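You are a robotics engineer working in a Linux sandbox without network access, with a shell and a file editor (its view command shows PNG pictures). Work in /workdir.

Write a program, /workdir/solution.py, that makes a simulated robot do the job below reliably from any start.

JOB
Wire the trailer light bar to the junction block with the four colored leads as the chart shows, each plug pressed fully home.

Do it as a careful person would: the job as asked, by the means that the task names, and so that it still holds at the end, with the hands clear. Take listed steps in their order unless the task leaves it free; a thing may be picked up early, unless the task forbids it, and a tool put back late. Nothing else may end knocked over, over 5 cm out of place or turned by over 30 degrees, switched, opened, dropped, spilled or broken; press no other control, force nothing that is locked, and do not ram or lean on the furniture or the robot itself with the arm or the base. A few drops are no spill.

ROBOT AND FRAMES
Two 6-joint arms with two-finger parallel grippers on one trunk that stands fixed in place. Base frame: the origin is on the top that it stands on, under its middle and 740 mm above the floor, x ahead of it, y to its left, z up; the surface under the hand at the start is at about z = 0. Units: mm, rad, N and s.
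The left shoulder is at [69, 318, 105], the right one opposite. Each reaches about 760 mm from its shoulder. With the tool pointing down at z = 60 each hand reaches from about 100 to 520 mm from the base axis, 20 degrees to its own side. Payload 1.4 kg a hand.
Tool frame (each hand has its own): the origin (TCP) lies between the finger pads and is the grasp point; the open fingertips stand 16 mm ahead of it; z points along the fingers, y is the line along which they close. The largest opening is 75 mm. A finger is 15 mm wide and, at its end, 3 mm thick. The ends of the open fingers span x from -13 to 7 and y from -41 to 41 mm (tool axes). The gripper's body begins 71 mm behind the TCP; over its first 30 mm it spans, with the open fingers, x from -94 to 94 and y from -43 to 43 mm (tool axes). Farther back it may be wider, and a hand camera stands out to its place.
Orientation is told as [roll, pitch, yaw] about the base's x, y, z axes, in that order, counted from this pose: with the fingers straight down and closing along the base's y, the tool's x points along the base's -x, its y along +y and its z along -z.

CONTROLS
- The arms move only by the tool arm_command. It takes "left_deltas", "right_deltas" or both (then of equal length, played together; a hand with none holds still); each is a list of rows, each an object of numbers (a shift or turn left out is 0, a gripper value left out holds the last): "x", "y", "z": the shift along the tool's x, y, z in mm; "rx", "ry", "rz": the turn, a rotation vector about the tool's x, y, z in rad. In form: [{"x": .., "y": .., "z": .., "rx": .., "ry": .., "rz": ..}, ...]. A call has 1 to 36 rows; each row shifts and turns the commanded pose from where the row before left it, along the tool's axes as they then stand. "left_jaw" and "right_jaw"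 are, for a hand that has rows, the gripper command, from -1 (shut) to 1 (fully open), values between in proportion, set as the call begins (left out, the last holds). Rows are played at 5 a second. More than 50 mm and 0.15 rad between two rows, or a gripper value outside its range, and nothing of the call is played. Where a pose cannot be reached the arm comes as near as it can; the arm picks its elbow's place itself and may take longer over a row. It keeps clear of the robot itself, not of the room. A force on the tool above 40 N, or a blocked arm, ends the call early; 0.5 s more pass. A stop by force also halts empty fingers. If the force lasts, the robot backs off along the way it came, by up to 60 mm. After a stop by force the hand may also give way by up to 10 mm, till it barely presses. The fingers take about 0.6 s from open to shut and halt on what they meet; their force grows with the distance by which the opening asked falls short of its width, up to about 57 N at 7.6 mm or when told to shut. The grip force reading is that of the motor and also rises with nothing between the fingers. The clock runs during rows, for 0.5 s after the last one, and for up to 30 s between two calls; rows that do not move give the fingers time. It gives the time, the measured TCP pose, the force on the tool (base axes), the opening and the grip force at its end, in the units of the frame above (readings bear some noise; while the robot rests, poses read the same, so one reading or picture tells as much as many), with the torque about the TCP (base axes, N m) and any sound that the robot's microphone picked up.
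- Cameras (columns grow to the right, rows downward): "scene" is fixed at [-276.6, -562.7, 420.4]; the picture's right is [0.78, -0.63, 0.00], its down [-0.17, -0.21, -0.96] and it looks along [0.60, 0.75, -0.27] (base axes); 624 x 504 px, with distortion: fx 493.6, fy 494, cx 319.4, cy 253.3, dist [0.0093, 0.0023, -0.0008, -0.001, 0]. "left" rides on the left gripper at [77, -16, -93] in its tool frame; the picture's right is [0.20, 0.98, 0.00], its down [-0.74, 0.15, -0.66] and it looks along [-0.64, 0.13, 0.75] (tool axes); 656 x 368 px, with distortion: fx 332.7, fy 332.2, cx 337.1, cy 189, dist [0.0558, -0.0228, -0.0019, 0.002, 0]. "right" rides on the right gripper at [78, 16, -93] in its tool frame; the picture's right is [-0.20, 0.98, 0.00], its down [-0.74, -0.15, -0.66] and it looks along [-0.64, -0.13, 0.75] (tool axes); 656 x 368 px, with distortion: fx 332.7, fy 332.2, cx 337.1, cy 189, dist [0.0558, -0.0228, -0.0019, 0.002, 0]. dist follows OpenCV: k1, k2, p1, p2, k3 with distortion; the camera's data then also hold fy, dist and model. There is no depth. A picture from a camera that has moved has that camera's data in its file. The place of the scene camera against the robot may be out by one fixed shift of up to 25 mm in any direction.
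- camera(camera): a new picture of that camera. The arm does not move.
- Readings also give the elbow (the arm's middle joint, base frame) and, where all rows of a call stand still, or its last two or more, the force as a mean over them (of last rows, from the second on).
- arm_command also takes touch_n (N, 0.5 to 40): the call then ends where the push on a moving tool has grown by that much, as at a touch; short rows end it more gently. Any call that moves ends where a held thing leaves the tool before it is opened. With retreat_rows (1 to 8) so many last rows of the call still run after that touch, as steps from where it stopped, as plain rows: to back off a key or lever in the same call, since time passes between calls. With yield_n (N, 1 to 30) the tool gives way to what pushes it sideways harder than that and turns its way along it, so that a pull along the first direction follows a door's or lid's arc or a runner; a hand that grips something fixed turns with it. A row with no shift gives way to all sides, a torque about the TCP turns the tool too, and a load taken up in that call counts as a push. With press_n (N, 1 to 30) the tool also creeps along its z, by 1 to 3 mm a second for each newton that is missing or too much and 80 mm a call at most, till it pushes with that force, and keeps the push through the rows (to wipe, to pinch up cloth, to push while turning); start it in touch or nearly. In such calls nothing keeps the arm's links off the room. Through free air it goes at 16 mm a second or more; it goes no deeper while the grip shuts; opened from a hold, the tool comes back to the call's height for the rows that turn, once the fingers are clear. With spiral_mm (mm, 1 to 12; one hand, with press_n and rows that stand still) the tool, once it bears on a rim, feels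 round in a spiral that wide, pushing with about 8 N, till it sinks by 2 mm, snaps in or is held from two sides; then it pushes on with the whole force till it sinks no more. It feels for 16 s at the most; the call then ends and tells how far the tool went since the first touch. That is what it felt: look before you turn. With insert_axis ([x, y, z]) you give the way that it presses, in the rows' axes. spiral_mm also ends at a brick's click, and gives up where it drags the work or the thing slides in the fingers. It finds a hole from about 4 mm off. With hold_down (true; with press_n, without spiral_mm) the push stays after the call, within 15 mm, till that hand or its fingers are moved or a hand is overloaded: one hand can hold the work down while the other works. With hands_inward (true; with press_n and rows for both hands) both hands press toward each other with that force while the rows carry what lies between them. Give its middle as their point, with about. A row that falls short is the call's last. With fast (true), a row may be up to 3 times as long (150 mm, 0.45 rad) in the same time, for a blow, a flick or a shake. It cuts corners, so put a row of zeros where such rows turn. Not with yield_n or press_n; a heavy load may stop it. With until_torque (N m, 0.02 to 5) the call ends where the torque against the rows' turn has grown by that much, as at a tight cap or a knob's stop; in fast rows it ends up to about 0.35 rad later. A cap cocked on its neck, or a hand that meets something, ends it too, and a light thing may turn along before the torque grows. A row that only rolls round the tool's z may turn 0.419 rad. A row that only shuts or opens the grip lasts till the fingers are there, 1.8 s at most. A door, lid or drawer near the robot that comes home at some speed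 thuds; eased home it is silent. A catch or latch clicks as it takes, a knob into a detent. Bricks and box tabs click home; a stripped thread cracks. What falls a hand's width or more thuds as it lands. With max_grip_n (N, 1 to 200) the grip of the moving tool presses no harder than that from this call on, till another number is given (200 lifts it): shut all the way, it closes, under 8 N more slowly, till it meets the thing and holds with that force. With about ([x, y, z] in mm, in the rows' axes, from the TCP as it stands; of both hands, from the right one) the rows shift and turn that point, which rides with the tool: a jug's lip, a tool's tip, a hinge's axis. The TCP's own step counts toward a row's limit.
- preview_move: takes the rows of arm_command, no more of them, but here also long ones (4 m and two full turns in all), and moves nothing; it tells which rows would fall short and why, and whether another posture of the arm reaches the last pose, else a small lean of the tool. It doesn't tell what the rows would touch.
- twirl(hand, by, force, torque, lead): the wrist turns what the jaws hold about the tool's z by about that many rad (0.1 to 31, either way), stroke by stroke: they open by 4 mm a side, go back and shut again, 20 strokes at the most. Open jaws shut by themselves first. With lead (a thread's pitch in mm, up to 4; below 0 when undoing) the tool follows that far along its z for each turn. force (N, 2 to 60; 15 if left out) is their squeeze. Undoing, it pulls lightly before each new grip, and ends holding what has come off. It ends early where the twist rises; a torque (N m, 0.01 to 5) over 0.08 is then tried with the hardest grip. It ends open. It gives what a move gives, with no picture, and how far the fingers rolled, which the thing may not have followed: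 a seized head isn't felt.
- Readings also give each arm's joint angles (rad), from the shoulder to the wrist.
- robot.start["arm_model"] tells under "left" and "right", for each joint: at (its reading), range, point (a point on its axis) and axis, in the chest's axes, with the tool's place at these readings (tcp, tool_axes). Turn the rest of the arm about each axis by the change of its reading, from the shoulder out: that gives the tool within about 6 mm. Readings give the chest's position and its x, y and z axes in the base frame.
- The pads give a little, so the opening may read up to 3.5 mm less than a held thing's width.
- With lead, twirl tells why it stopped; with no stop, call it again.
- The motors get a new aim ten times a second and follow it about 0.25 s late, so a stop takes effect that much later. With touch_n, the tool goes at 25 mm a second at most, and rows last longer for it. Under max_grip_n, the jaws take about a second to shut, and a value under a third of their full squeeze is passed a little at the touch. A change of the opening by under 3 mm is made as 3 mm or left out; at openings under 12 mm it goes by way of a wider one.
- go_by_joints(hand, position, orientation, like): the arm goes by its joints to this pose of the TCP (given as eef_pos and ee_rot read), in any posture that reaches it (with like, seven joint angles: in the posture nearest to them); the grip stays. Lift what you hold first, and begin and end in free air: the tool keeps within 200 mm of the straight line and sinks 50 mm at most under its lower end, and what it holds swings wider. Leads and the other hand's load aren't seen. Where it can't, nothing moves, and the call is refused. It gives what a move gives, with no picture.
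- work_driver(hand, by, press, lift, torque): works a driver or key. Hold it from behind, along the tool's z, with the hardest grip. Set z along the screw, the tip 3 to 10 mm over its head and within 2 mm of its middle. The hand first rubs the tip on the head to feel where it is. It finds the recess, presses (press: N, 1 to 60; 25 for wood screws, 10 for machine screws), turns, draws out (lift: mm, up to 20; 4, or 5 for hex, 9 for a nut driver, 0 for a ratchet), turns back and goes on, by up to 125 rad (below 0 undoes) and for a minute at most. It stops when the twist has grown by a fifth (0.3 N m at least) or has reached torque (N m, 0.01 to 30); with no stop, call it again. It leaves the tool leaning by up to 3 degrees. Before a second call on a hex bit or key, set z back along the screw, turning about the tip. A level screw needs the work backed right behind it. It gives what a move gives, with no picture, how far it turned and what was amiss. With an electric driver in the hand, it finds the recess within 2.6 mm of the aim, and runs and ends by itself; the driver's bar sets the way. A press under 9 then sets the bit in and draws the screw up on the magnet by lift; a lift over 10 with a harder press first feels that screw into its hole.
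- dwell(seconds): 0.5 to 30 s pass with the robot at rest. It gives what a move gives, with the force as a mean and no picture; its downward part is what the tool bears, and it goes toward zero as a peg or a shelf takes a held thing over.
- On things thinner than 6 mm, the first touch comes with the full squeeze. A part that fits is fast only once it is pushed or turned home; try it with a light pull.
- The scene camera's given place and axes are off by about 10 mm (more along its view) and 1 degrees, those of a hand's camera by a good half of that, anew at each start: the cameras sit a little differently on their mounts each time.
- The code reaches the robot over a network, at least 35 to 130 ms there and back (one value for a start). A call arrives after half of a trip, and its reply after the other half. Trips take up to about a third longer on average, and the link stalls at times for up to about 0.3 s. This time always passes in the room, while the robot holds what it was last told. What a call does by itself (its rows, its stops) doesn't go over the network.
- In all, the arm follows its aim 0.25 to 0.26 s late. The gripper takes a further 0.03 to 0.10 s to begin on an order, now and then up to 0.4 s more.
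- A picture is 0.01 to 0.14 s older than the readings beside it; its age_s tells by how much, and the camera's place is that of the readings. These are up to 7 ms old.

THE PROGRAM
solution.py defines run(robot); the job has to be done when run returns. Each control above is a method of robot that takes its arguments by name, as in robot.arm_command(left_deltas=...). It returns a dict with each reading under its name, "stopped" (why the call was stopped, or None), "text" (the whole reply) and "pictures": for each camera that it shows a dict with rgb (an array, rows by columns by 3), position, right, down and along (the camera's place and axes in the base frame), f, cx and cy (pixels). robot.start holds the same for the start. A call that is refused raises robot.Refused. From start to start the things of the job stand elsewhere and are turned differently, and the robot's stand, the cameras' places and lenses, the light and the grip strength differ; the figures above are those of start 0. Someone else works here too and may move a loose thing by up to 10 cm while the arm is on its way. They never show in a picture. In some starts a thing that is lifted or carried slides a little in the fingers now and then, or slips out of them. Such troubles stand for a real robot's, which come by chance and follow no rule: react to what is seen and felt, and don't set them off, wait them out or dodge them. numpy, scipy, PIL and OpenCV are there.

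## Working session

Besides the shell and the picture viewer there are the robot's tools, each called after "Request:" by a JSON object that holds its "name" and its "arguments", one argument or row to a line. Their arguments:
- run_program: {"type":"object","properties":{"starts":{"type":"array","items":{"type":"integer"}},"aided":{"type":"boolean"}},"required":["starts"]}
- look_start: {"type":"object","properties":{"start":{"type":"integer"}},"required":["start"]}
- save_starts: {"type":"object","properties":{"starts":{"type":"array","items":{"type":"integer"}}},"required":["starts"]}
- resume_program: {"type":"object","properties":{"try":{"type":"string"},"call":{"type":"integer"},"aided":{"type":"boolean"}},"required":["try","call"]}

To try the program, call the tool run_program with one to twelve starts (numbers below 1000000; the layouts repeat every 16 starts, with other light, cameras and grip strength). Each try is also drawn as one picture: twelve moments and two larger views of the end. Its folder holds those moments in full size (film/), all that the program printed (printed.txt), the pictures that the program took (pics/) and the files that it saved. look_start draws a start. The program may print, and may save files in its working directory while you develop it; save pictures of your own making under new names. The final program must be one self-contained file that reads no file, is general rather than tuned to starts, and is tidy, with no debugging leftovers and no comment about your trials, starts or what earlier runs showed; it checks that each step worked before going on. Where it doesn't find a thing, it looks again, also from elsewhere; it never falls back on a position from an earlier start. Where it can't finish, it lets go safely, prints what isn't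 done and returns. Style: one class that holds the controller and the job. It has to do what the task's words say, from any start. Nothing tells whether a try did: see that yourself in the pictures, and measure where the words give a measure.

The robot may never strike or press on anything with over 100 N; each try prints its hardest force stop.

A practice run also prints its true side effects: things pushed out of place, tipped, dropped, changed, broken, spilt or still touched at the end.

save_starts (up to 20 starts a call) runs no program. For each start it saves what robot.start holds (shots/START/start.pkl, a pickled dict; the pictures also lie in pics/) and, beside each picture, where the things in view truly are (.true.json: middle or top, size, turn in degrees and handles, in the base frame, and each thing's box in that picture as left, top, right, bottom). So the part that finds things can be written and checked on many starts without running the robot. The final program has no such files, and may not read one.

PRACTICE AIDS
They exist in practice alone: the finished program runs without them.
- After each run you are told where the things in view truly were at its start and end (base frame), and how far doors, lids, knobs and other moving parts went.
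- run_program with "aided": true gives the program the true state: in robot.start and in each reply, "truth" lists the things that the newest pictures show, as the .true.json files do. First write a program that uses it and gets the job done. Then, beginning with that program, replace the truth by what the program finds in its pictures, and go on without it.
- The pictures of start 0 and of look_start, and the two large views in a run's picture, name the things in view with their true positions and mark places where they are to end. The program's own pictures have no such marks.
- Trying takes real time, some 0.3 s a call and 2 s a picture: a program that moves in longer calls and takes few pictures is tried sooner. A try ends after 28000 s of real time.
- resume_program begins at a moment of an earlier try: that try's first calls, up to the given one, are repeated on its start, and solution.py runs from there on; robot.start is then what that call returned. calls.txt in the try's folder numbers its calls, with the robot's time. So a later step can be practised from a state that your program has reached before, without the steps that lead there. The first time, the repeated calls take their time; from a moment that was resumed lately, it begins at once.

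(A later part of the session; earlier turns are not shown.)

View /workdir/tmp/l0.png

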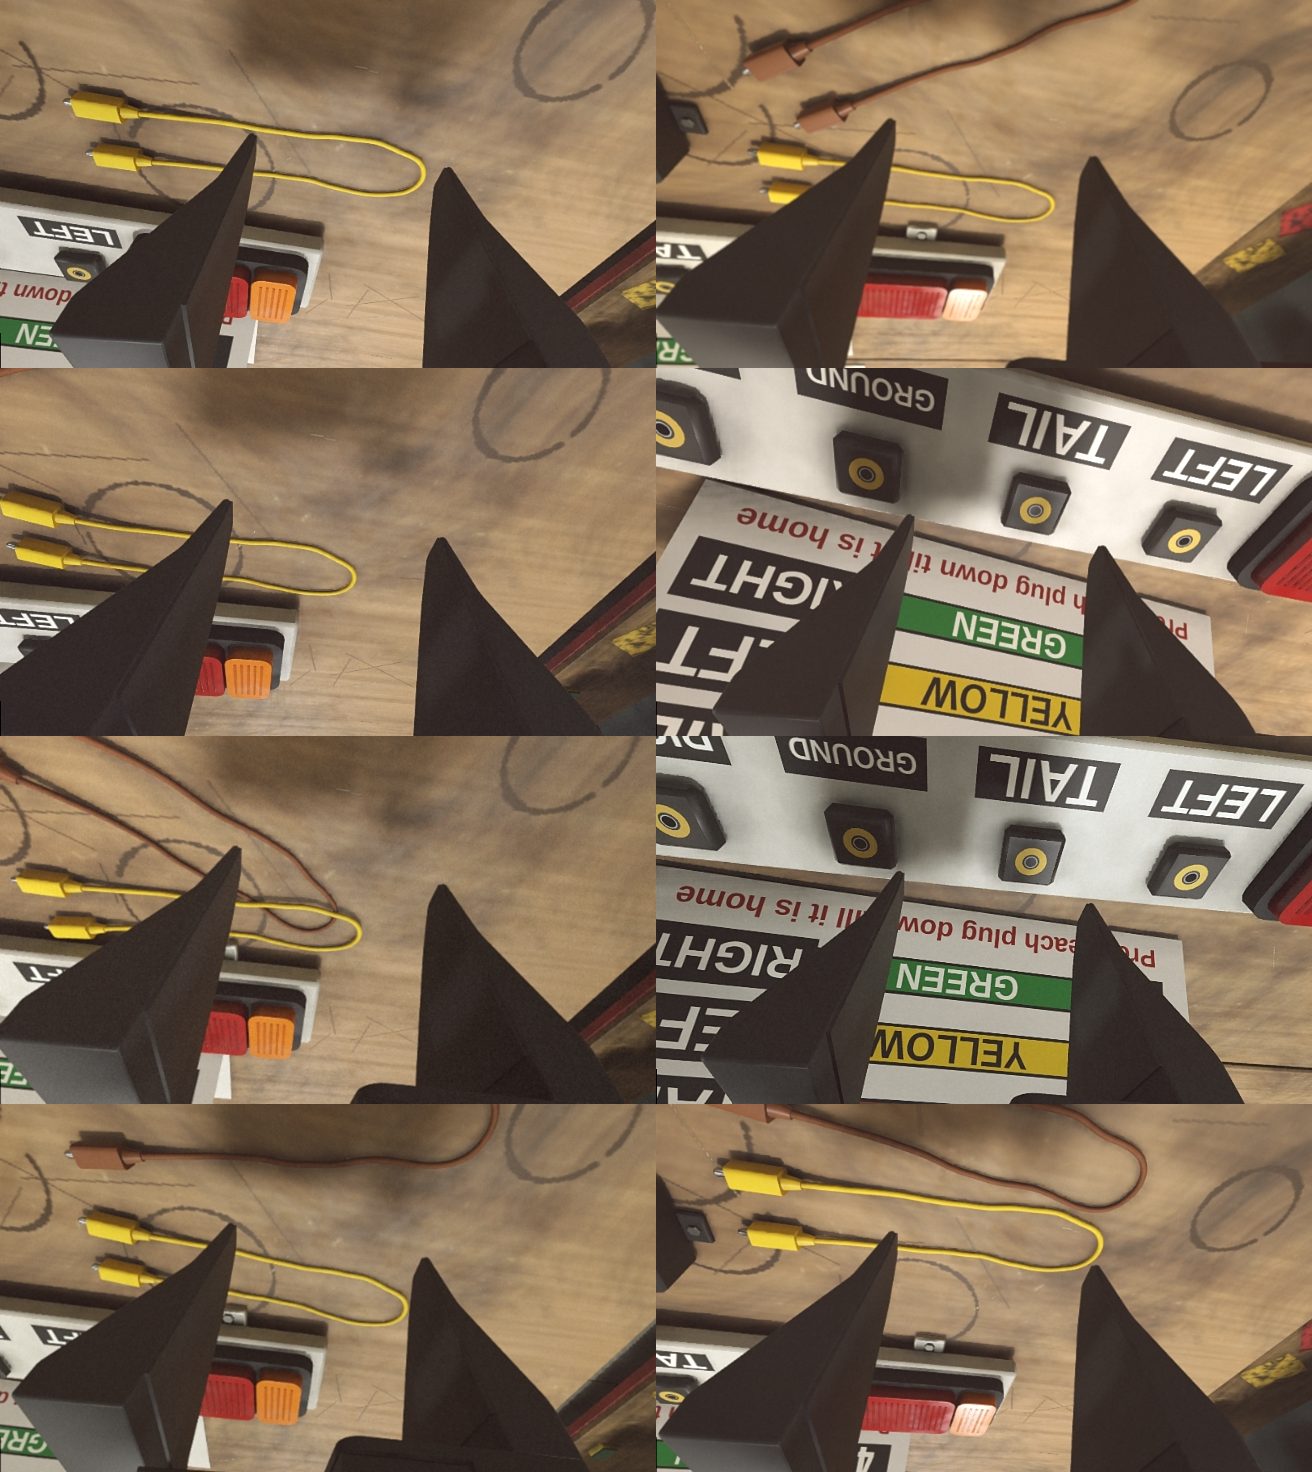

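View /workdir/tmp/l1.png

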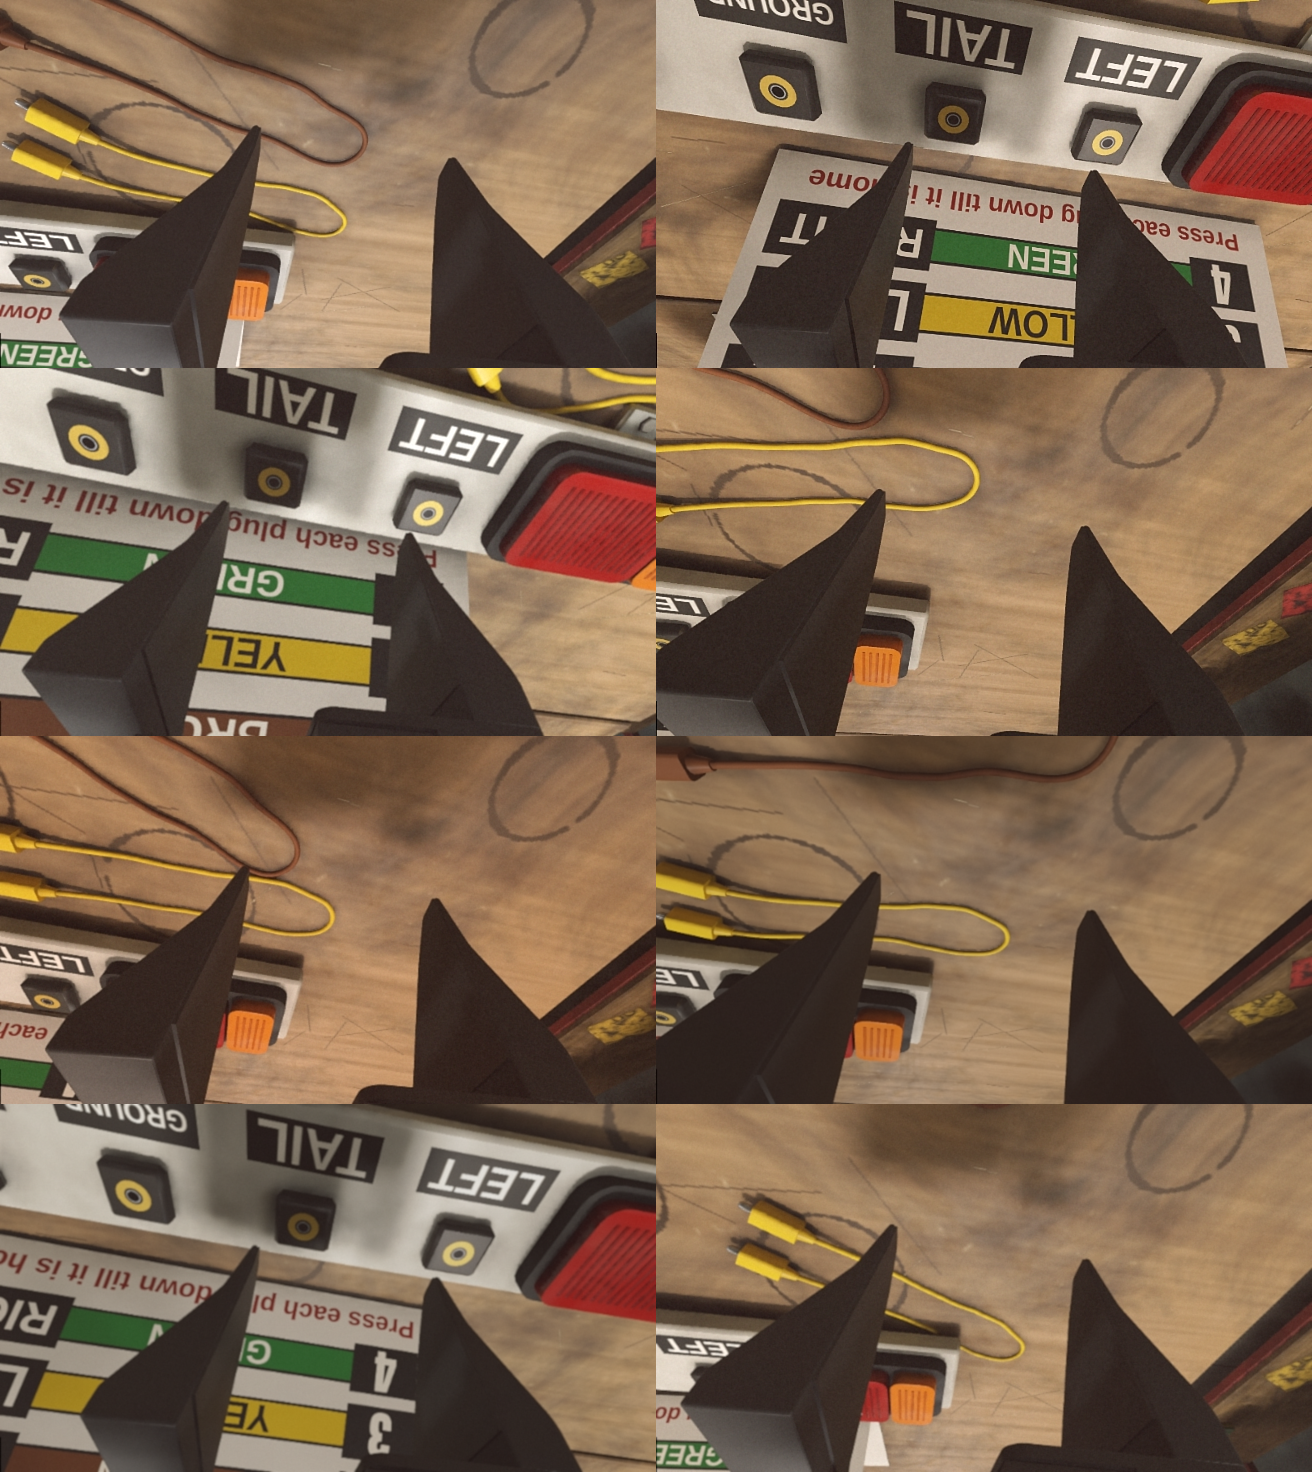

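```bash
cd /workdir; python3 -c "
import cv2,numpy as np
def crop(i,x,y,w,h,s=3):
    im=cv2.imread(f'shots/{i}/pics/000_scene.png')[y:y+h,x:x+w]
    im=(255*(im/255.)**0.6).astype(np.uint8)
    return cv2.resize(im,None,fx=s,fy=s,interpolation=cv2.INTER_CUBIC)
a=[crop(5,110,20,210,220),crop(10,80,40,210,220),crop(14,80,50,210,220),crop(13,0,110,210,220)]
cv2.imwrite('tmp/g.png',np.vstack([np.hstack(a[:2]),np.hstack(a[2:])]))
import pickle
from scipy.spatial.transform import Rotation as Ro
np.set_printoptions(precision=3,suppress=True,linewidth=200)
for i in range(16):
    d=pickle.load(open(f'shots/{i}/start.pkl','rb'))
    R=Ro.from_euler('xyz',d['left_ee_rot']).as_matrix()@np.diag([-1,1,-1.])
    p=d['pictures']['left']
    print(i,R.T@(p['position']-d['left_eef_pos']),R.T@p['right'],R.T@p['along'],p['cx'],p['cy'],p['dist'])
"
```

```text
0 [ 77.012 -17.021 -93.904] [ 0.203  0.979 -0.002] [-0.643  0.135  0.754] 337.1 189.0 [ 0.056 -0.023 -0.002  0.002  0.   ]
1 [ 76.587 -15.647 -94.1  ] [ 0.203  0.979 -0.   ] [-0.644  0.134  0.753] 337.1 189.0 [ 0.056 -0.023 -0.002  0.002  0.   ]
2 [ 78.528 -16.039 -93.986] [0.204 0.979 0.   ] [-0.643  0.134  0.754] 337.1 189.0 [ 0.056 -0.023 -0.002  0.002  0.   ]
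3 [ 77.119 -15.51  -93.803] [ 0.203  0.979 -0.001] [-0.642  0.134  0.755] 337.1 189.0 [ 0.056 -0.023 -0.002  0.002  0.   ]
4 [ 76.853 -15.103 -94.038] [ 0.203  0.979 -0.001] [-0.644  0.134  0.753] 337.1 189.0 [ 0.056 -0.023 -0.002  0.002  0.   ]
5 [ 78.281 -16.115 -93.92 ] [ 0.204  0.979 -0.   ] [-0.643  0.134  0.754] 337.1 189.0 [ 0.056 -0.023 -0.002  0.002  0.   ]
6 [ 77.345 -15.111 -94.127] [0.203 0.979 0.002] [-0.643  0.132  0.755] 337.1 189.0 [ 0.056 -0.023 -0.002  0.002  0.   ]
7 [ 76.924 -14.996 -94.052] [ 0.202  0.979 -0.001] [-0.643  0.133  0.754] 337.1 189.0 [ 0.056 -0.023 -0.002  0.002  0.   ]
8 [ 76.372 -15.491 -94.14 ] [0.202 0.979 0.   ] [-0.642  0.132  0.755] 337.1 189.0 [ 0.056 -0.023 -0.002  0.002  0.   ]
9 [ 78.371 -15.851 -93.786] [ 0.203  0.979 -0.001] [-0.642  0.134  0.755] 337.1 189.0 [ 0.056 -0.023 -0.002  0.002  0.   ]
10 [ 76.561 -16.259 -94.055] [ 0.203  0.979 -0.001] [-0.642  0.134  0.755] 337.1 189.0 [ 0.056 -0.023 -0.002  0.002  0.   ]
11 [ 77.267 -16.766 -94.446] [0.202 0.979 0.002] [-0.644  0.132  0.753] 337.1 189.0 [ 0.056 -0.023 -0.002  0.002  0.   ]
12 [ 77.966 -16.828 -93.829] [0.203 0.979 0.   ] [-0.642  0.133  0.755] 337.1 189.0 [ 0.056 -0.023 -0.002  0.002  0.   ]
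13 [ 78.442 -15.356 -93.862] [0.202 0.979 0.003] [-0.643  0.13   0.755] 337.1 189.0 [ 0.056 -0.023 -0.002  0.002  0.   ]
14 [ 77.254 -16.931 -93.909] [0.205 0.979 0.   ] [-0.643  0.134  0.754] 337.1 189.0 [ 0.056 -0.023 -0.002  0.002  0.   ]
15 [ 77.282 -15.182 -93.873] [ 0.204  0.979 -0.   ] [-0.642  0.134  0.755] 337.1 189.0 [ 0.056 -0.023 -0.002  0.002  0.   ]
```

View /workdir/tmp/g.png

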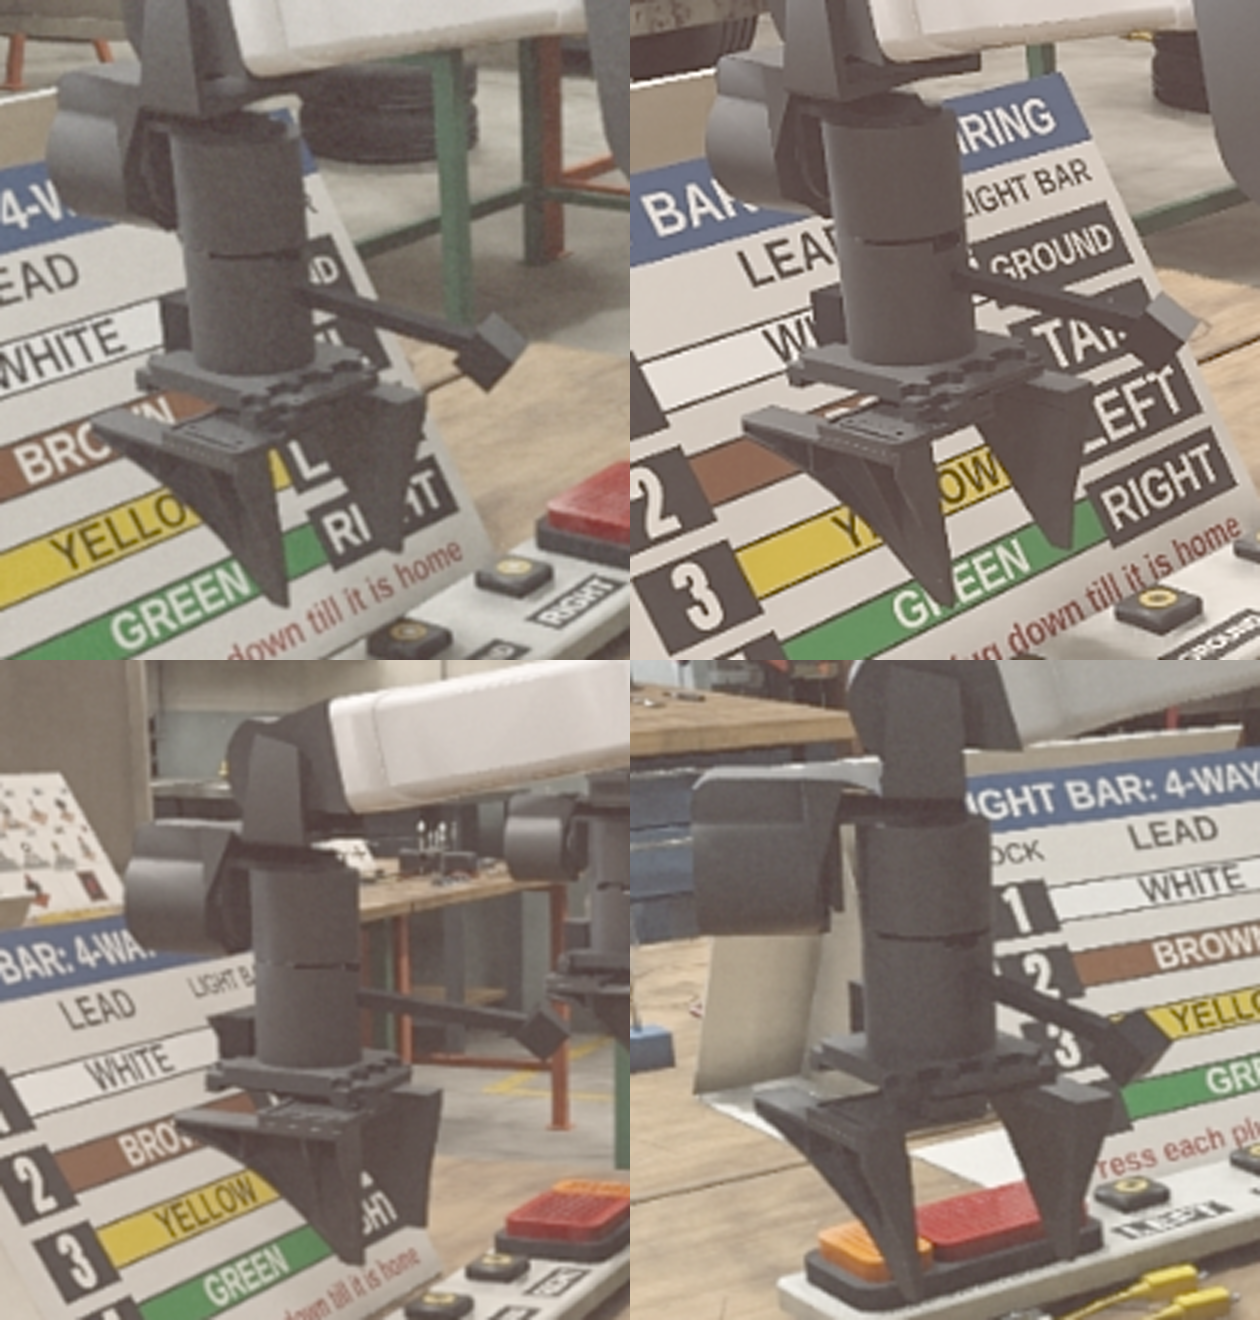

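```bash
cd /workdir; cat > solution.py <<'EOF'
import numpy as np, os, sys, pickle, time
from scipy.spatial.transform import Rotation as Ro
np.set_printoptions(precision=3, suppress=True, linewidth=200)
DOWN = np.diag([-1., 1, -1])
def rot(v): return Ro.from_rotvec(v).as_matrix()
class C:
    def __init__(s, robot):
        s.r = robot; s.last = robot.start; s.cmd = {h: s.pose(h) for h in ('left', 'right')}; s.log = []
    def pose(s, h='left'):
        return np.array(s.last[h + '_eef_pos'], float), Ro.from_euler('xyz', s.last[h + '_ee_rot']).as_matrix() @ DOWN
    def move(s, p, R, h='left', jaw=None, step=30, **kw):
        p0, R0 = s.cmd[h]; p = np.array(p, float)
        w = Ro.from_matrix(R0.T @ R).as_rotvec()
        n = int(max(1, np.ceil(np.linalg.norm(p - p0) / step), np.ceil(np.linalg.norm(w) / 0.12)))
        rows = []
        for i in range(n):
            d = (R0 @ rot(w * i / n)).T @ (p - p0) / n
            rows.append(dict(zip(('x', 'y', 'z', 'rx', 'ry', 'rz'), map(float, [*d, *(w / n)]))))
        kw[h + '_deltas'] = rows
        if jaw is not None: kw[h + '_jaw'] = jaw
        t=time.time()
        s.last = s.r.arm_command(**kw); s.cmd[h] = (p, R)
        pm, Rm = s.pose(h)
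        print('move', h, p, 'err', pm - p, np.degrees(Ro.from_matrix(Rm @ R.T).as_rotvec()), s.last['stopped'], s.last[h + '_ft_force'], s.last[h + '_joint angles'], list(s.last['pictures']), round(time.time()-t,1))
    def snap(s, c):
        t=time.time()
        d = s.r.camera(camera=c); s.log.append(d); print('snap',c,list(d.keys()),round(time.time()-t,1))
def run(robot):
    print(os.getcwd(), sys.path, os.path.exists('/workdir/shots'))
    c = C(robot)
    Z = lambda a: rot([0, 0, np.radians(a)]); Y = lambda a: rot([0, np.radians(a), 0])
    c.move([300, 295, 200], DOWN); print(c.last['text']); c.snap('left')
    c.move([260, 280, 200], Y(25) @ DOWN); c.snap('left')
    c.move([270, 270, 90], DOWN); c.snap('left')
    c.move([270, 270, 90], DOWN, jaw=-0.6); c.snap('left')
    c.move([270, 270, 90], DOWN, jaw=-1); c.snap('left')
    c.move([290, 420, 60], Z(60) @ DOWN, jaw=1); c.snap('left')
    c.move([290, 420, 150], Z(60) @ DOWN)
    c.move([250, 0, 150], DOWN, jaw=-0.6)
    c.move([250, -200, 150], Z(90) @ Y(-50) @ DOWN, 'right'); c.snap('right')
    c.move([250, 0, 150], Z(-45) @ DOWN); c.snap('right')
    c.move([250, 0, 150], Z(-90) @ DOWN); c.snap('right')
    c.move([250, 0, 150], Z(-135) @ DOWN); c.snap('right')
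    pickle.dump(c.log, open('log.pkl', 'wb'))
EOF
```

```text
(no output)
```

Request:
{"name": "run_program", "arguments": {
  "starts": [5],
  "aided": true
}}

```text
start 5: the program ran to its end; ended at 24 s after 22 calls; force stops 0; side effects: none; picture: runs/003_start5/film.png
truly, at the start (base frame, mm): white lamp lead middle [120.0, 7.0, 3.0]; brown lamp lead middle [96.0, 572.0, 3.0]; brown bullet plug middle [99.0, 439.0, 7.0], turned 161.0 degrees; brown bullet plug middle [141.0, 447.0, 7.0], turned 53.0 degrees; yellow lamp lead middle [300.0, 553.0, 3.0]; yellow bullet plug middle [276.0, 423.0, 7.0], turned 125.0 degrees; yellow bullet plug middle [318.0, 422.0, 7.0], turned 152.0 degrees; green lamp lead middle [265.0, -27.0, 3.0]; green bullet plug middle [284.0, 104.0, 7.0], turned 144.0 degrees; green bullet plug middle [324.0, 91.0, 7.0], turned 13.0 degrees; light bar chart middle [583.0, 257.0, 133.0], turned -94.0 degrees
truly, at the end (base frame, mm): white lamp lead middle [120.0, 7.0, 3.0]; white bullet plug middle [116.0, 139.0, 7.0], turned 154.0 degrees; white bullet plug middle [157.0, 134.0, 7.0], turned 24.0 degrees; brown lamp lead middle [96.0, 572.0, 3.0]; brown bullet plug middle [99.0, 439.0, 7.0], turned 161.0 degrees; brown bullet plug middle [141.0, 447.0, 7.0], turned 53.0 degrees; yellow lamp lead middle [300.0, 553.0, 3.0]; yellow bullet plug middle [276.0, 423.0, 7.0], turned 125.0 degrees; yellow bullet plug middle [318.0, 422.0, 7.0], turned 152.0 degrees; green lamp lead middle [265.0, -27.0, 3.0]; green bullet plug middle [284.0, 104.0, 7.0], turned 144.0 degrees; green bullet plug middle [324.0, 91.0, 7.0], turned 13.0 degrees; light bar chart middle [583.0, 257.0, 133.0], turned -94.0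 degrees
ts allow a turn about the tool's z of: [2.094, -2.094]
chest position: [-0.2, -0.0, 105.0]
chest axes: [[1.0, 0.0, 0.0], [0.0, 1.0, 0.0], [0.0, 0.0, 1.0]]
snap left ['stopped', 'text', 'taken', 'truth', 'pictures'] 0.6
move left [260. 280. 200.] err [ 70.6  15.6 -27.4] [ -0.306 -24.599  -0.049] None [1.7, 0.2, 1.4] [0.012, 0.185, 0.0, 1.435, 1.529, 1.566, 0.01] [] 0.5
snap left ['stopped', 'text', 'taken', 'truth', 'pictures'] 0.6
move left [270. 270.  90.] err [113.   14.4 -11.1] [ -0.471 -24.294   0.06 ] None [2.3, 1.1, 1.7] [0.047, -0.007, 0.0, 2.03, 0.695, 1.583, 0.047] [] 1.0
snap left ['stopped', 'text', 'taken', 'truth', 'pictures'] 0.7
move left [270. 270.  90.] err [112.1  14.8 -12.3] [ -0.347 -24.179   0.141] None [1.4, -0.3, -0.1] [0.047, -0.007, 0.0, 2.035, 0.693, 1.585, 0.047] [] 0.7
snap left ['stopped', 'text', 'taken', 'truth', 'pictures'] 1.1
move left [270. 270.  90.] err [112.1  14.8 -12.3] [ -0.347 -24.179   0.141] None [0.8, 0.3, 0.1] [0.047, -0.007, 0.0, 2.035, 0.693, 1.585, 0.047] [] 0.6
snap left ['stopped', 'text', 'taken', 'truth', 'pictures'] 0.7
move left [290. 420.  60.] err [118.8  11.6  -1.9] [ -0.464 -24.094  -0.742] None [-2.5, -1.1, -0.7] [-0.517, 0.227, 0.0, 1.885, 0.665, 1.358, 0.557] [] 1.4
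snap left ['stopped', 'text', 'taken', 'truth', 'pictures'] 0.7
move left [290. 420. 150.] err [ 85.1  15.1 -18.1] [ -0.295 -23.742   0.402] None [-1.6, -0.7, -2.2] [-0.576, 0.084, 0.0, 1.751, 0.956, 1.346, 0.518] [] 0.7
move left [250.   0. 150.] err [ 90.3  17.1 -24.1] [ -0.552 -24.926   0.414] None [-2.2, 2.7, -2.0] [0.845, 0.316, 0.0, 1.456, 1.065, 1.887, 0.805] [] 2.1
move right [ 250. -200.  150.] err [ 2.4 -1.2  1. ] [-0.726 -0.109 -0.463] None [1.7, -0.5, 1.4] [0.007, -0.316, 0.0, 2.086, 1.353, 0.71, -1.548] [] 2.5
snap right ['stopped', 'text', 'taken', 'truth', 'pictures'] 0.8
move left [250.   0. 150.] err [ 89.4  17.1 -25.1] [ -0.759 -24.787   0.944] None [-0.6, 2.1, -0.9] [0.918, 0.389, 0.0, 1.375, 1.098, 1.904, 0.101] [] 1.2
snap right ['stopped', 'text', 'taken', 'truth', 'pictures'] 0.9
move left [250.   0. 150.] err [ 90.5  14.5 -24.2] [ -0.365 -24.239   0.775] None [1.0, -1.8, 0.7] [0.997, 0.398, 0.0, 1.408, 1.094, 1.92, -0.602] [] 1.2
snap right ['stopped', 'text', 'taken', 'truth', 'pictures'] 0.6
move left [250.   0. 150.] err [ 90.8  14.9 -28.2] [  0.143 -24.13    0.764] None [1.3, -3.0, 1.0] [1.044, 0.309, 0.0, 1.595, 1.021, 1.934, -1.339] [] 1.2
snap right ['stopped', 'text', 'taken', 'truth', 'pictures'] 0.6
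```

```bash
cd /workdir; ls -R runs/003_start5 | head -70; head -50 runs/003_start5/printed.txt; cat runs/003_start5/calls.txt | cut -c1-200 | head
```

```text
runs/003_start5:
calls.txt
film
film.png
log.pkl
pics
printed.txt
solution.py

runs/003_start5/film:
00_0s.png
01_0s.png
02_5s.png
03_5s.png
04_5s.png
05_14s.png
06_14s.png
07_19s.png
08_19s.png
09_19s.png
10_24s.png
11_24s.png

runs/003_start5/pics:
000_left.json
000_left.png
000_right.json
000_right.png
000_scene.json
000_scene.png
002_left.json
002_left.png
004_left.json
004_left.png
006_left.json
006_left.png
009_left.json
009_left.png
011_left.json
011_left.png
013_left.json
013_left.png
018_right.json
018_right.png
021_right.json
021_right.png
023_right.json
023_right.png
025_right.json
025_right.png
move left [300. 295. 200.] err [ 33.1   0.6 -26.2] [-0.286  0.    -0.115] None [3.1, 0.0, 2.5] [0.01, 0.19, 0.0, 1.421, 1.531, 1.566, 0.009] [] 1.0
t: 1.4
left_eef_pos: [333.1, 295.6, 173.8]
left_ee_rot: [-0.005, 0.0, -0.002]
left_ft_force: [3.1, 0.0, 2.5]
left_moment: [-0.02, -0.05, 0.0]
left_opening: 75.1
left_gripper_force: 0.0
left_joint angles: [0.01, 0.19, 0.0, 1.421, 1.531, 1.566, 0.009]
left_elbow: [129.8, 298.9, 363.8]
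left hand out of reach, approached as far as the arm can: row 4 (row 4: joint 4 at its end (1 is at the shoulder); short by 14.0 mm and 0.0 rad)
right_eef_pos: [397.3, -295.3, 124.2]
right_ee_rot: [0.009, 0.016, -0.002]
right_ft_force: [0.6, 0.3, 0.7]
right_moment: [0.01, 0.0, 0.0]
right_opening: 75.1
right_gripper_force: 0.0
right_joint angles: [0.009, 0.447, 0.0, 1.283, 1.429, 1.562, 0.01]
right_elbow: [194.1, -299.2, 343.1]
left joints allow a turn about the tool's z of: [2.094, -2.094]
chest position: [-0.2, -0.0, 105.0]
chest axes: [[1.0, 0.0, 0.0], [0.0, 1.0, 0.0], [0.0, 0.0, 1.0]]
snap left ['stopped', 'text', 'taken', 'truth', 'pictures'] 0.6
move left [260. 280. 200.] err [ 70.6  15.6 -27.4] [ -0.306 -24.599  -0.049] None [1.7, 0.2, 1.4] [0.012, 0.185, 0.0, 1.435, 1.529, 1.566, 0.01] [] 0.5
snap left ['stopped', 'text', 'taken', 'truth', 'pictures'] 0.6
move left [270. 270.  90.] err [113.   14.4 -11.1] [ -0.471 -24.294   0.06 ] None [2.3, 1.1, 1.7] [0.047, -0.007, 0.0, 2.03, 0.695, 1.583, 0.047] [] 1.0
snap left ['stopped', 'text', 'taken', 'truth', 'pictures'] 0.7
move left [270. 270.  90.] err [112.1  14.8 -12.3] [ -0.347 -24.179   0.141] None [1.4, -0.3, -0.1] [0.047, -0.007, 0.0, 2.035, 0.693, 1.585, 0.047] [] 0.7
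snap left ['stopped', 'text', 'taken', 'truth', 'pictures'] 1.1
move left [270. 270.  90.] err [112.1  14.8 -12.3] [ -0.347 -24.179   0.141] None [0.8, 0.3, 0.1] [0.047, -0.007, 0.0, 2.035, 0.693, 1.585, 0.047] [] 0.6
snap left ['stopped', 'text', 'taken', 'truth', 'pictures'] 0.7
move left [290. 420.  60.] err [118.8  11.6  -1.9] [ -0.464 -24.094  -0.742] None [-2.5, -1.1, -0.7] [-0.517, 0.227, 0.0, 1.885, 0.665, 1.358, 0.557] [] 1.4
snap left ['stopped', 'text', 'taken', 'truth', 'pictures'] 0.7
move left [290. 420. 150.] err [ 85.1  15.1 -18.1] [ -0.295 -23.742   0.402] None [-1.6, -0.7, -2.2] [-0.576, 0.084, 0.0, 1.751, 0.956, 1.346, 0.518] [] 0.7
move left [250.   0. 150.] err [ 90.3  17.1 -24.1] [ -0.552 -24.926   0.414] None [-2.2, 2.7, -2.0] [0.845, 0.316, 0.0, 1.456, 1.065, 1.887, 0.805] [] 2.1
move right [ 250. -200.  150.] err [ 2.4 -1.2  1. ] [-0.726 -0.109 -0.463] None [1.7, -0.5, 1.4] [0.007, -0.316, 0.0, 2.086, 1.353, 0.71, -1.548] [] 2.5
snap right ['stopped', 'text', 'taken', 'truth', 'pictures'] 0.8
move left [250.   0. 150.] err [ 89.4  17.1 -25.1] [ -0.759 -24.787   0.944] None [-0.6, 2.1, -0.9] [0.918, 0.389, 0.0, 1.375, 1.098, 1.904, 0.101] [] 1.2
snap right ['stopped', 'text', 'taken', 'truth', 'pictures'] 0.9
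move left [250.   0. 150.] err [ 90.5  14.5 -24.2] [ -0.365 -24.239   0.775] None [1.0, -1.8, 0.7] [0.997, 0.398, 0.0, 1.408, 1.094, 1.92, -0.602] [] 1.2
snap right ['stopped', 'text', 'taken', 'truth', 'pictures'] 0.6
move left [250.   0. 150.] err [ 90.8  14.9 -28.2] [  0.143 -24.13    0.764] None [1.3, -3.0, 1.0] [1.044, 0.309, 0.0, 1.595, 1.021, 1.934, -1.339] [] 1.2
snap right ['stopped', 'text', 'taken', 'truth', 'pictures'] 0.6
1 1.4 s arm_command
2 1.5 s camera
3 2.3 s arm_command
4 2.4 s camera
5 3.9 s arm_command
6 4.0 s camera
7 5.2 s arm_command
8 5.2 s camera
9 6.2 s arm_command
10 6.3 s camera
```

View /workdir/runs/003_start5/film.png

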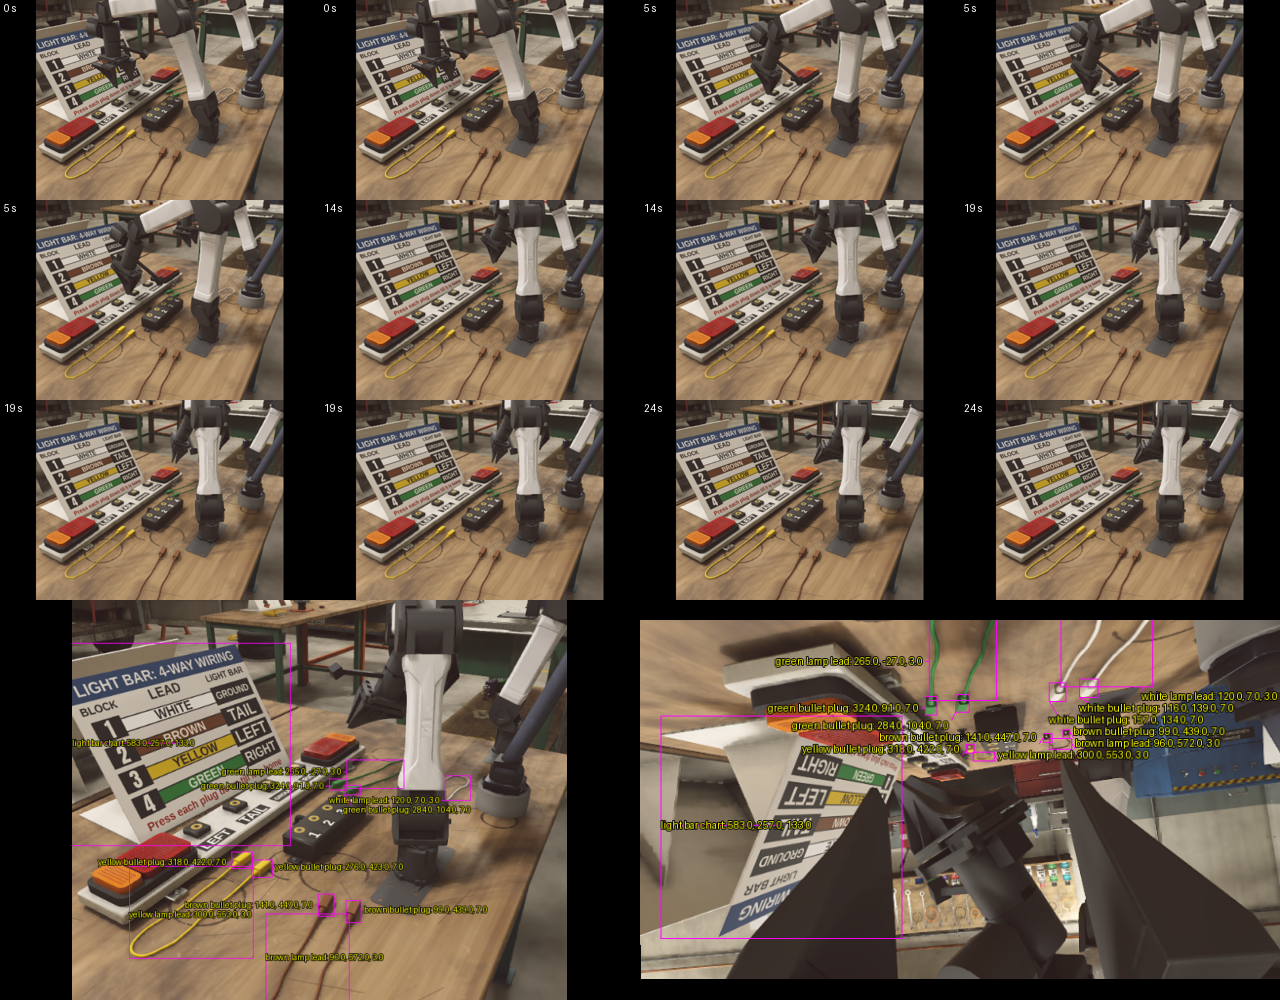

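```bash
cd /workdir; cat > mont.py <<'EOF'
import sys,cv2,numpy as np,os
def mont(ims,out,cols=2,s=1.0,g=1.0,labels=None):
    L=[]
    for k,im in enumerate(ims):
        lab=labels[k] if labels else None
        if isinstance(im,str):
            lab=lab or os.path.basename(im)[:-4]; im=cv2.imread(im)
        if g!=1: im=(255*(im/255.)**g).astype(np.uint8)
        if s!=1: im=cv2.resize(im,None,fx=s,fy=s,interpolation=cv2.INTER_CUBIC if s>1 else cv2.INTER_AREA)
        im=im.copy()
        if lab: cv2.putText(im,lab,(3,14),0,0.45,(0,0,0),3); cv2.putText(im,lab,(3,14),0,0.45,(255,255,0),1)
        L.append(im)
    H=max(i.shape[0] for i in L);W=max(i.shape[1] for i in L)
    L=[cv2.copyMakeBorder(i,0,H-i.shape[0],0,W-i.shape[1],0) for i in L]
    while len(L)%cols: L.append(np.zeros_like(L[0]))
    cv2.imwrite(out,np.vstack([np.hstack(L[i:i+cols]) for i in range(0,len(L),cols)]))
if __name__=='__main__':
    a=sys.argv[1:]
    mont(a[3:],'tmp/m.png',int(a[0]),float(a[1]),float(a[2]))
EOF
P=runs/003_start5/pics; python3 mont.py 2 1 0.7 $P/002_left.png $P/009_left.png $P/011_left.png $P/021_right.png $P/023_right.png $P/025_right.png
```

```text
(no output)
```

View /workdir/tmp/m.png

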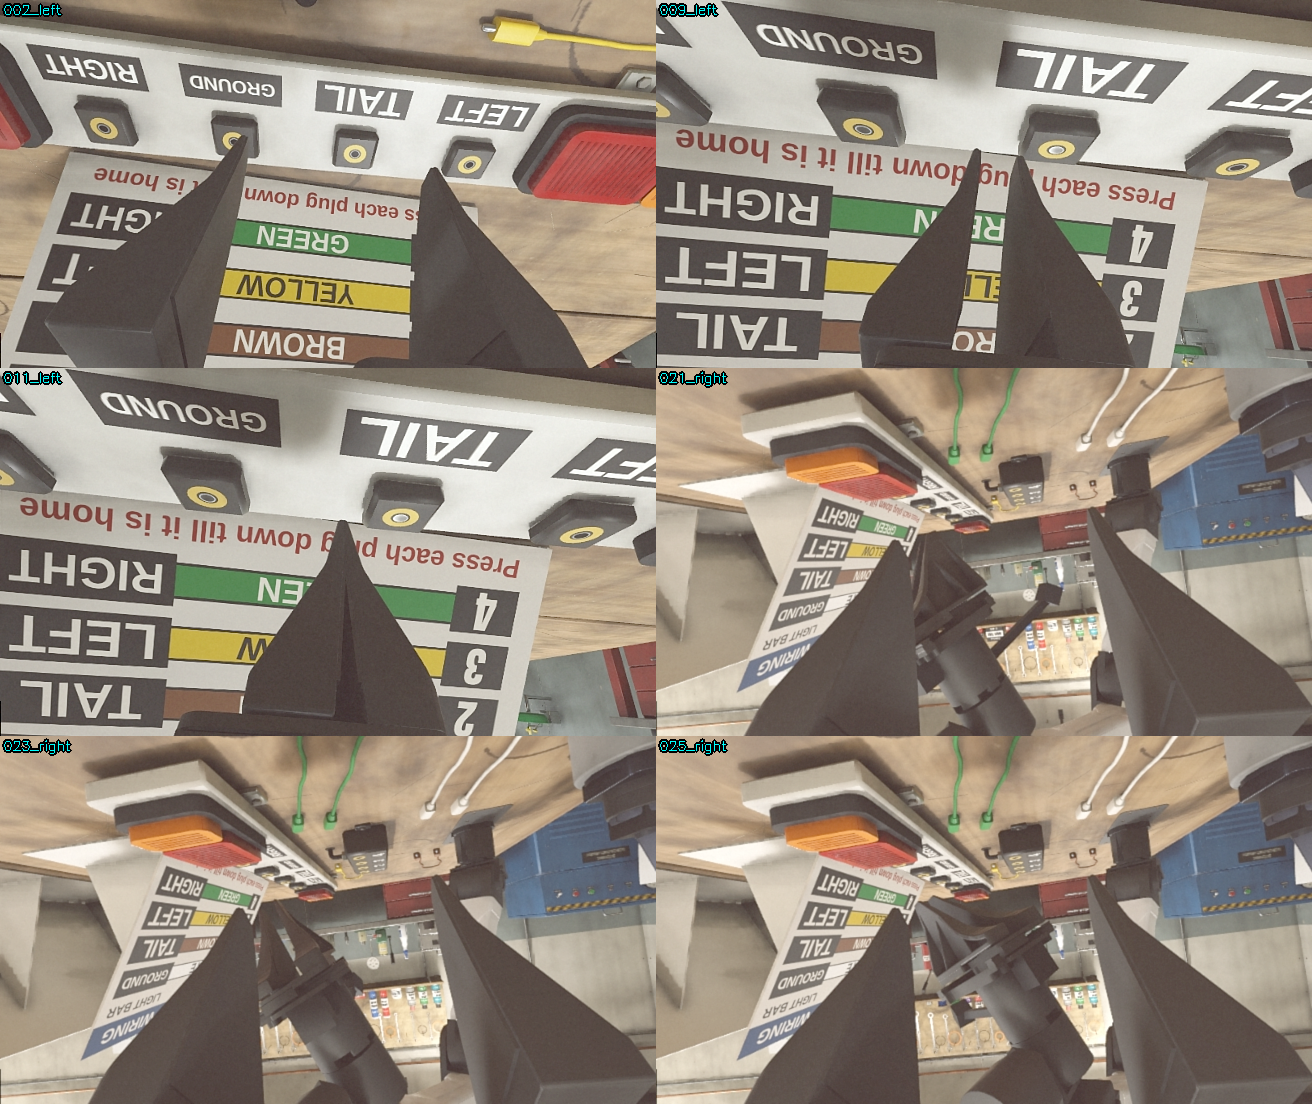

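```bash
cd /workdir; cat > lib.py <<'EOF'
import numpy as np, os, sys, pickle, time, cv2
from scipy.spatial.transform import Rotation as Ro
np.set_printoptions(precision=3, suppress=True, linewidth=200)
DOWN = np.diag([-1., 1, -1]); UP=np.array([0,0,1.])
def rot(v): return Ro.from_rotvec(v).as_matrix()
def logr(R): return Ro.from_matrix(R).as_rotvec()
def unit(v): v=np.asarray(v,float); return v/np.linalg.norm(v)
Z = lambda a: rot([0, 0, np.radians(a)]); Y = lambda a: rot([0, np.radians(a), 0]); X = lambda a: rot([np.radians(a),0, 0])
LO=np.array([-2.583,-1.536,0.035,-1.536,0.035,-2.059]); HI=np.array([3.019,2.059,3.054,1.536,3.107,2.059])
WT=np.array([-44.0,0,-166.3]); L1,L2,L3,DEL=264.0,252.3,74.0,0.2403
def ik(p,R,side=1):
    B=np.array([60,300*side,105.]); W=p+R@WT-B
    az=np.arctan2(W[1],W[0]); e=np.array([np.cos(az),np.sin(az),0]); n=np.array([-e[1],e[0],0])
    z=R[:,2]; pit=np.arctan2(z@e,z[2])%(2*np.pi)
    l4=np.sin(pit)*e+np.cos(pit)*UP; a5=np.cross(n,l4)
    q5=np.pi/2+side*np.arcsin(np.clip(z@n,-1,1))*S5
    q6=S6*side*np.arctan2(R[:,0]@np.cross(z,a5),R[:,0]@a5)
    J=W-L3*l4-20*e; r,h=J@e,J[2]; d=np.hypot(r,h)
    c=(d*d-L1*L1-L2*L2)/(2*L1*L2)
    if abs(c)>1: return None
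    b=np.arccos(c); q2=np.arctan2(r,h)-np.arctan2(L2*np.sin(b),L1+L2*c); q3=b+DEL
    return np.array([-side*az,q2,q3,pit-q2-q3,q5,q6])
S5=1;S6=-1
def margin(p,R,side=1):
    q=ik(np.array(p,float),R,side)
    return -9 if q is None else min((q-LO).min(),(HI-q).min())
class C:
    def __init__(s, robot):
        s.r = robot; s.last = robot.start; s.cmd = {h: s.pose(h) for h in ('left', 'right')}; s.log = []
    def pose(s, h='left'):
        return np.array(s.last[h + '_eef_pos'], float), Ro.from_euler('xyz', s.last[h + '_ee_rot']).as_matrix() @ DOWN
    def move(s, p, R=None, h='left', jaw=None, step=30, wait=0, **kw):
        p0, R0 = s.cmd[h]; p = np.array(p, float)
        if R is None: R=R0
        w = logr(R0.T @ R)
        n = int(max(1, np.ceil(np.linalg.norm(p - p0) / step), np.ceil(np.linalg.norm(w) / 0.12)))
        rows = []
        for i in range(n):
            d = (R0 @ rot(w * i / n)).T @ (p - p0) / n
            rows.append(dict(zip(('x', 'y', 'z', 'rx', 'ry', 'rz'), map(float, [*d, *(w / n)]))))
        kw[h + '_deltas'] = rows+[{'x':0}]*wait
        if jaw is not None: kw[h + '_jaw'] = jaw
        s.last = s.r.arm_command(**kw); s.cmd[h] = (p, R)
        pm, Rm = s.pose(h)
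        extra=[l for l in s.last['text'].split('\n') if not l.startswith(('left_','right_','chest','t:','left joints allow','right joints allow','truth'))]
        print('move', h[0], p, 'err', pm - p, np.degrees(logr(Rm @ R.T)).round(1), s.last['stopped'], 'F',s.last[h + '_ft_force'], 'o',s.last[h+'_opening'],s.last[h+'_gripper_force'],extra)
        if s.last['stopped'] or 'out of reach' in s.last['text']: s.cmd[h]=(pm,Rm)
    def snap(s, c='left'):
        d = s.r.camera(camera=c); d['state']={k:v for k,v in s.last.items() if k!='pictures'}; s.log.append(d); print('snap',len(s.log)-1,c); return d
    def save(s): pickle.dump(s.log, open('log.pkl', 'wb'))
EOF
python3 -c "
from lib import *
import pickle
for i in (0,1,3):
    d=pickle.load(open(f'shots/{i}/start.pkl','rb'))
    for h,sd in (('left',1),('right',-1)):
        print(ik(np.array(d[h+'_eef_pos']),Ro.from_euler('xyz',d[h+'_ee_rot']).as_matrix()@DOWN,sd),d[h+'_joint angles'])
print(ik(np.array([340.3,17.1,125.9]),Y(-24.9)@DOWN),[0.845, 0.316, 0.0, 1.456, 1.065, 1.887, 0.805])
print(ik(np.array([252.4,-201.2,151]),Z(90)@Y(-50)@DOWN,-1),[0.007, -0.316, 0.0, 2.086, 1.353, 0.71, -1.548])
"
```

```text
[-1.081  0.378  1.388  1.367  1.58  -1.079] [-1.08, 0.379, 0.0, 1.389, 1.365, 1.58, -1.079]
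[0.008 0.445 1.283 1.423 1.564 0.01 ] [0.009, 0.445, 0.0, 1.283, 1.422, 1.564, 0.009]
[-1.023  0.032  1.778  1.346  1.578 -1.019] [-1.023, 0.031, 0.0, 1.778, 1.346, 1.578, -1.019]
[0.009 0.444 1.286 1.426 1.565 0.012] [0.009, 0.443, 0.0, 1.286, 1.424, 1.566, 0.012]
[0.009 0.432 1.315 1.403 1.564 0.007] [0.009, 0.433, 0.0, 1.314, 1.403, 1.564, 0.007]
[0.007 0.445 1.283 1.424 1.564 0.009] [0.007, 0.445, 0.0, 1.283, 1.424, 1.564, 0.009]
[0.847 0.323 1.446 1.074 1.892 0.798] [0.845, 0.316, 0.0, 1.456, 1.065, 1.887, 0.805]
[-0.002 -0.306  2.082  1.368  0.698 -1.573] [0.007, -0.316, 0.0, 2.086, 1.353, 0.71, -1.548]
```

```bash
cd /workdir; cat >> lib.py <<'EOF'
CAMP=np.array([77.3,-15.8,-94.0]); _r=unit([0.203,0.979,0]); _a=unit([-0.643,0.134,0.754]); CAMR=np.array([_r,np.cross(_a,_r),_a]).T
def frame(az,tilt):
    """camera side of the tool toward azimuth az; fingers lean toward it by tilt"""
    return Z(az+180)@Y(tilt)@DOWN
def aim(target,dist,R,pix=(337,130)):
    d=R@CAMR@unit([(pix[0]-337)/332.7,(pix[1]-189)/332.7,1]); return np.array(target)-d*dist-R@CAMP
EOF
cat > solution.py <<'EOF'
import sys; sys.path.insert(0,'/workdir')
from lib import *
def run(robot):
    c = C(robot)
    def go(t,d,az,tilt,**k):
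        R=frame(az,tilt); p=aim(t,d,R); print('margin',margin(p,R))
        c.move(p,R,wait=2,**k); c.snap()
    go([250,250,20],260,180,0,jaw=-1)
    go([250,250,20],170,180,0)
    go([250,250,20],170,120,25)
    go([250,250,20],260,100,30)
    go([250,430,0],300,-100,30)
    go([276,423,7],170,-100,30)
    go([276,423,7],150,180,0)
    c.move([250,300,130],DOWN)
    go([220,110,0],300,100,30)
    c.move([230,0,150],DOWN,jaw=-0.6)
    R=frame(90,0)@Y(0); R=Z(90)@Y(-50)@DOWN
    c.move([230,-170,130], R, 'right',jaw=1); c.snap('right')
    c.move([230,0,150],Z(-90)@DOWN); c.snap('right')
    c.save()
EOF
python3 -c "
from lib import *
for t,d,az,tilt in [([250,250,20],260,180,0),([250,250,20],170,180,0),([250,250,20],170,120,25),([250,250,20],260,100,30),([250,430,0],300,-100,30),([276,423,7],170,-100,30),([276,423,7],150,180,0),([220,110,0],300,100,30)]:
    R=frame(az,tilt); p=aim(t,d,R); print(p,R[:,0],R[:,2],ik(p,R),margin(p,R))
"
```

```text
[196.201 238.444 148.856] [-1.  0.  0.] [ 0.  0. -1.] [ 0.329 -0.307  1.989  1.46   1.571  0.329] 0.07634136782573164
[241.582 247.914  71.714] [-1.  0.  0.] [ 0.  0. -1.] [ 0.227 -0.132  2.162  1.112  1.571  0.227] 0.42398247843150383
[255.306 236.637  70.426] [-0.453  0.785  0.423] [-0.211  0.366 -0.906] [ 0.565  0.263  1.908  1.362  1.768 -0.443] 0.1741207566946601
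[241.717 230.427 158.492] [-0.15   0.853  0.5  ] [-0.087  0.492 -0.866] [ 0.75   0.139  1.746  1.688  1.877 -0.578] -0.15210934283455302
[268.566 444.509 178.269] [-0.15  -0.853  0.5  ] [-0.087 -0.492 -0.866] [-0.855  0.435  1.288  1.878  1.31   0.48 ] -0.34218908180202323
[281.279 440.922  55.994] [-0.15  -0.853  0.5  ] [-0.087 -0.492 -0.866] [-0.821  0.523  1.649  1.421  1.295  0.511] 0.11522589467956257
[277.666 423.018  41.571] [-1.  0.  0.] [ 0.  0. -1.] [-0.439  0.12   2.035  0.986  1.571 -0.439] 0.5500645194009559
[207.516  90.016 178.269] [-0.15   0.853  0.5  ] [-0.087  0.492 -0.866] [ 1.098  0.54   1.137  1.968  1.718 -0.26 ] -0.43248260967316243
```

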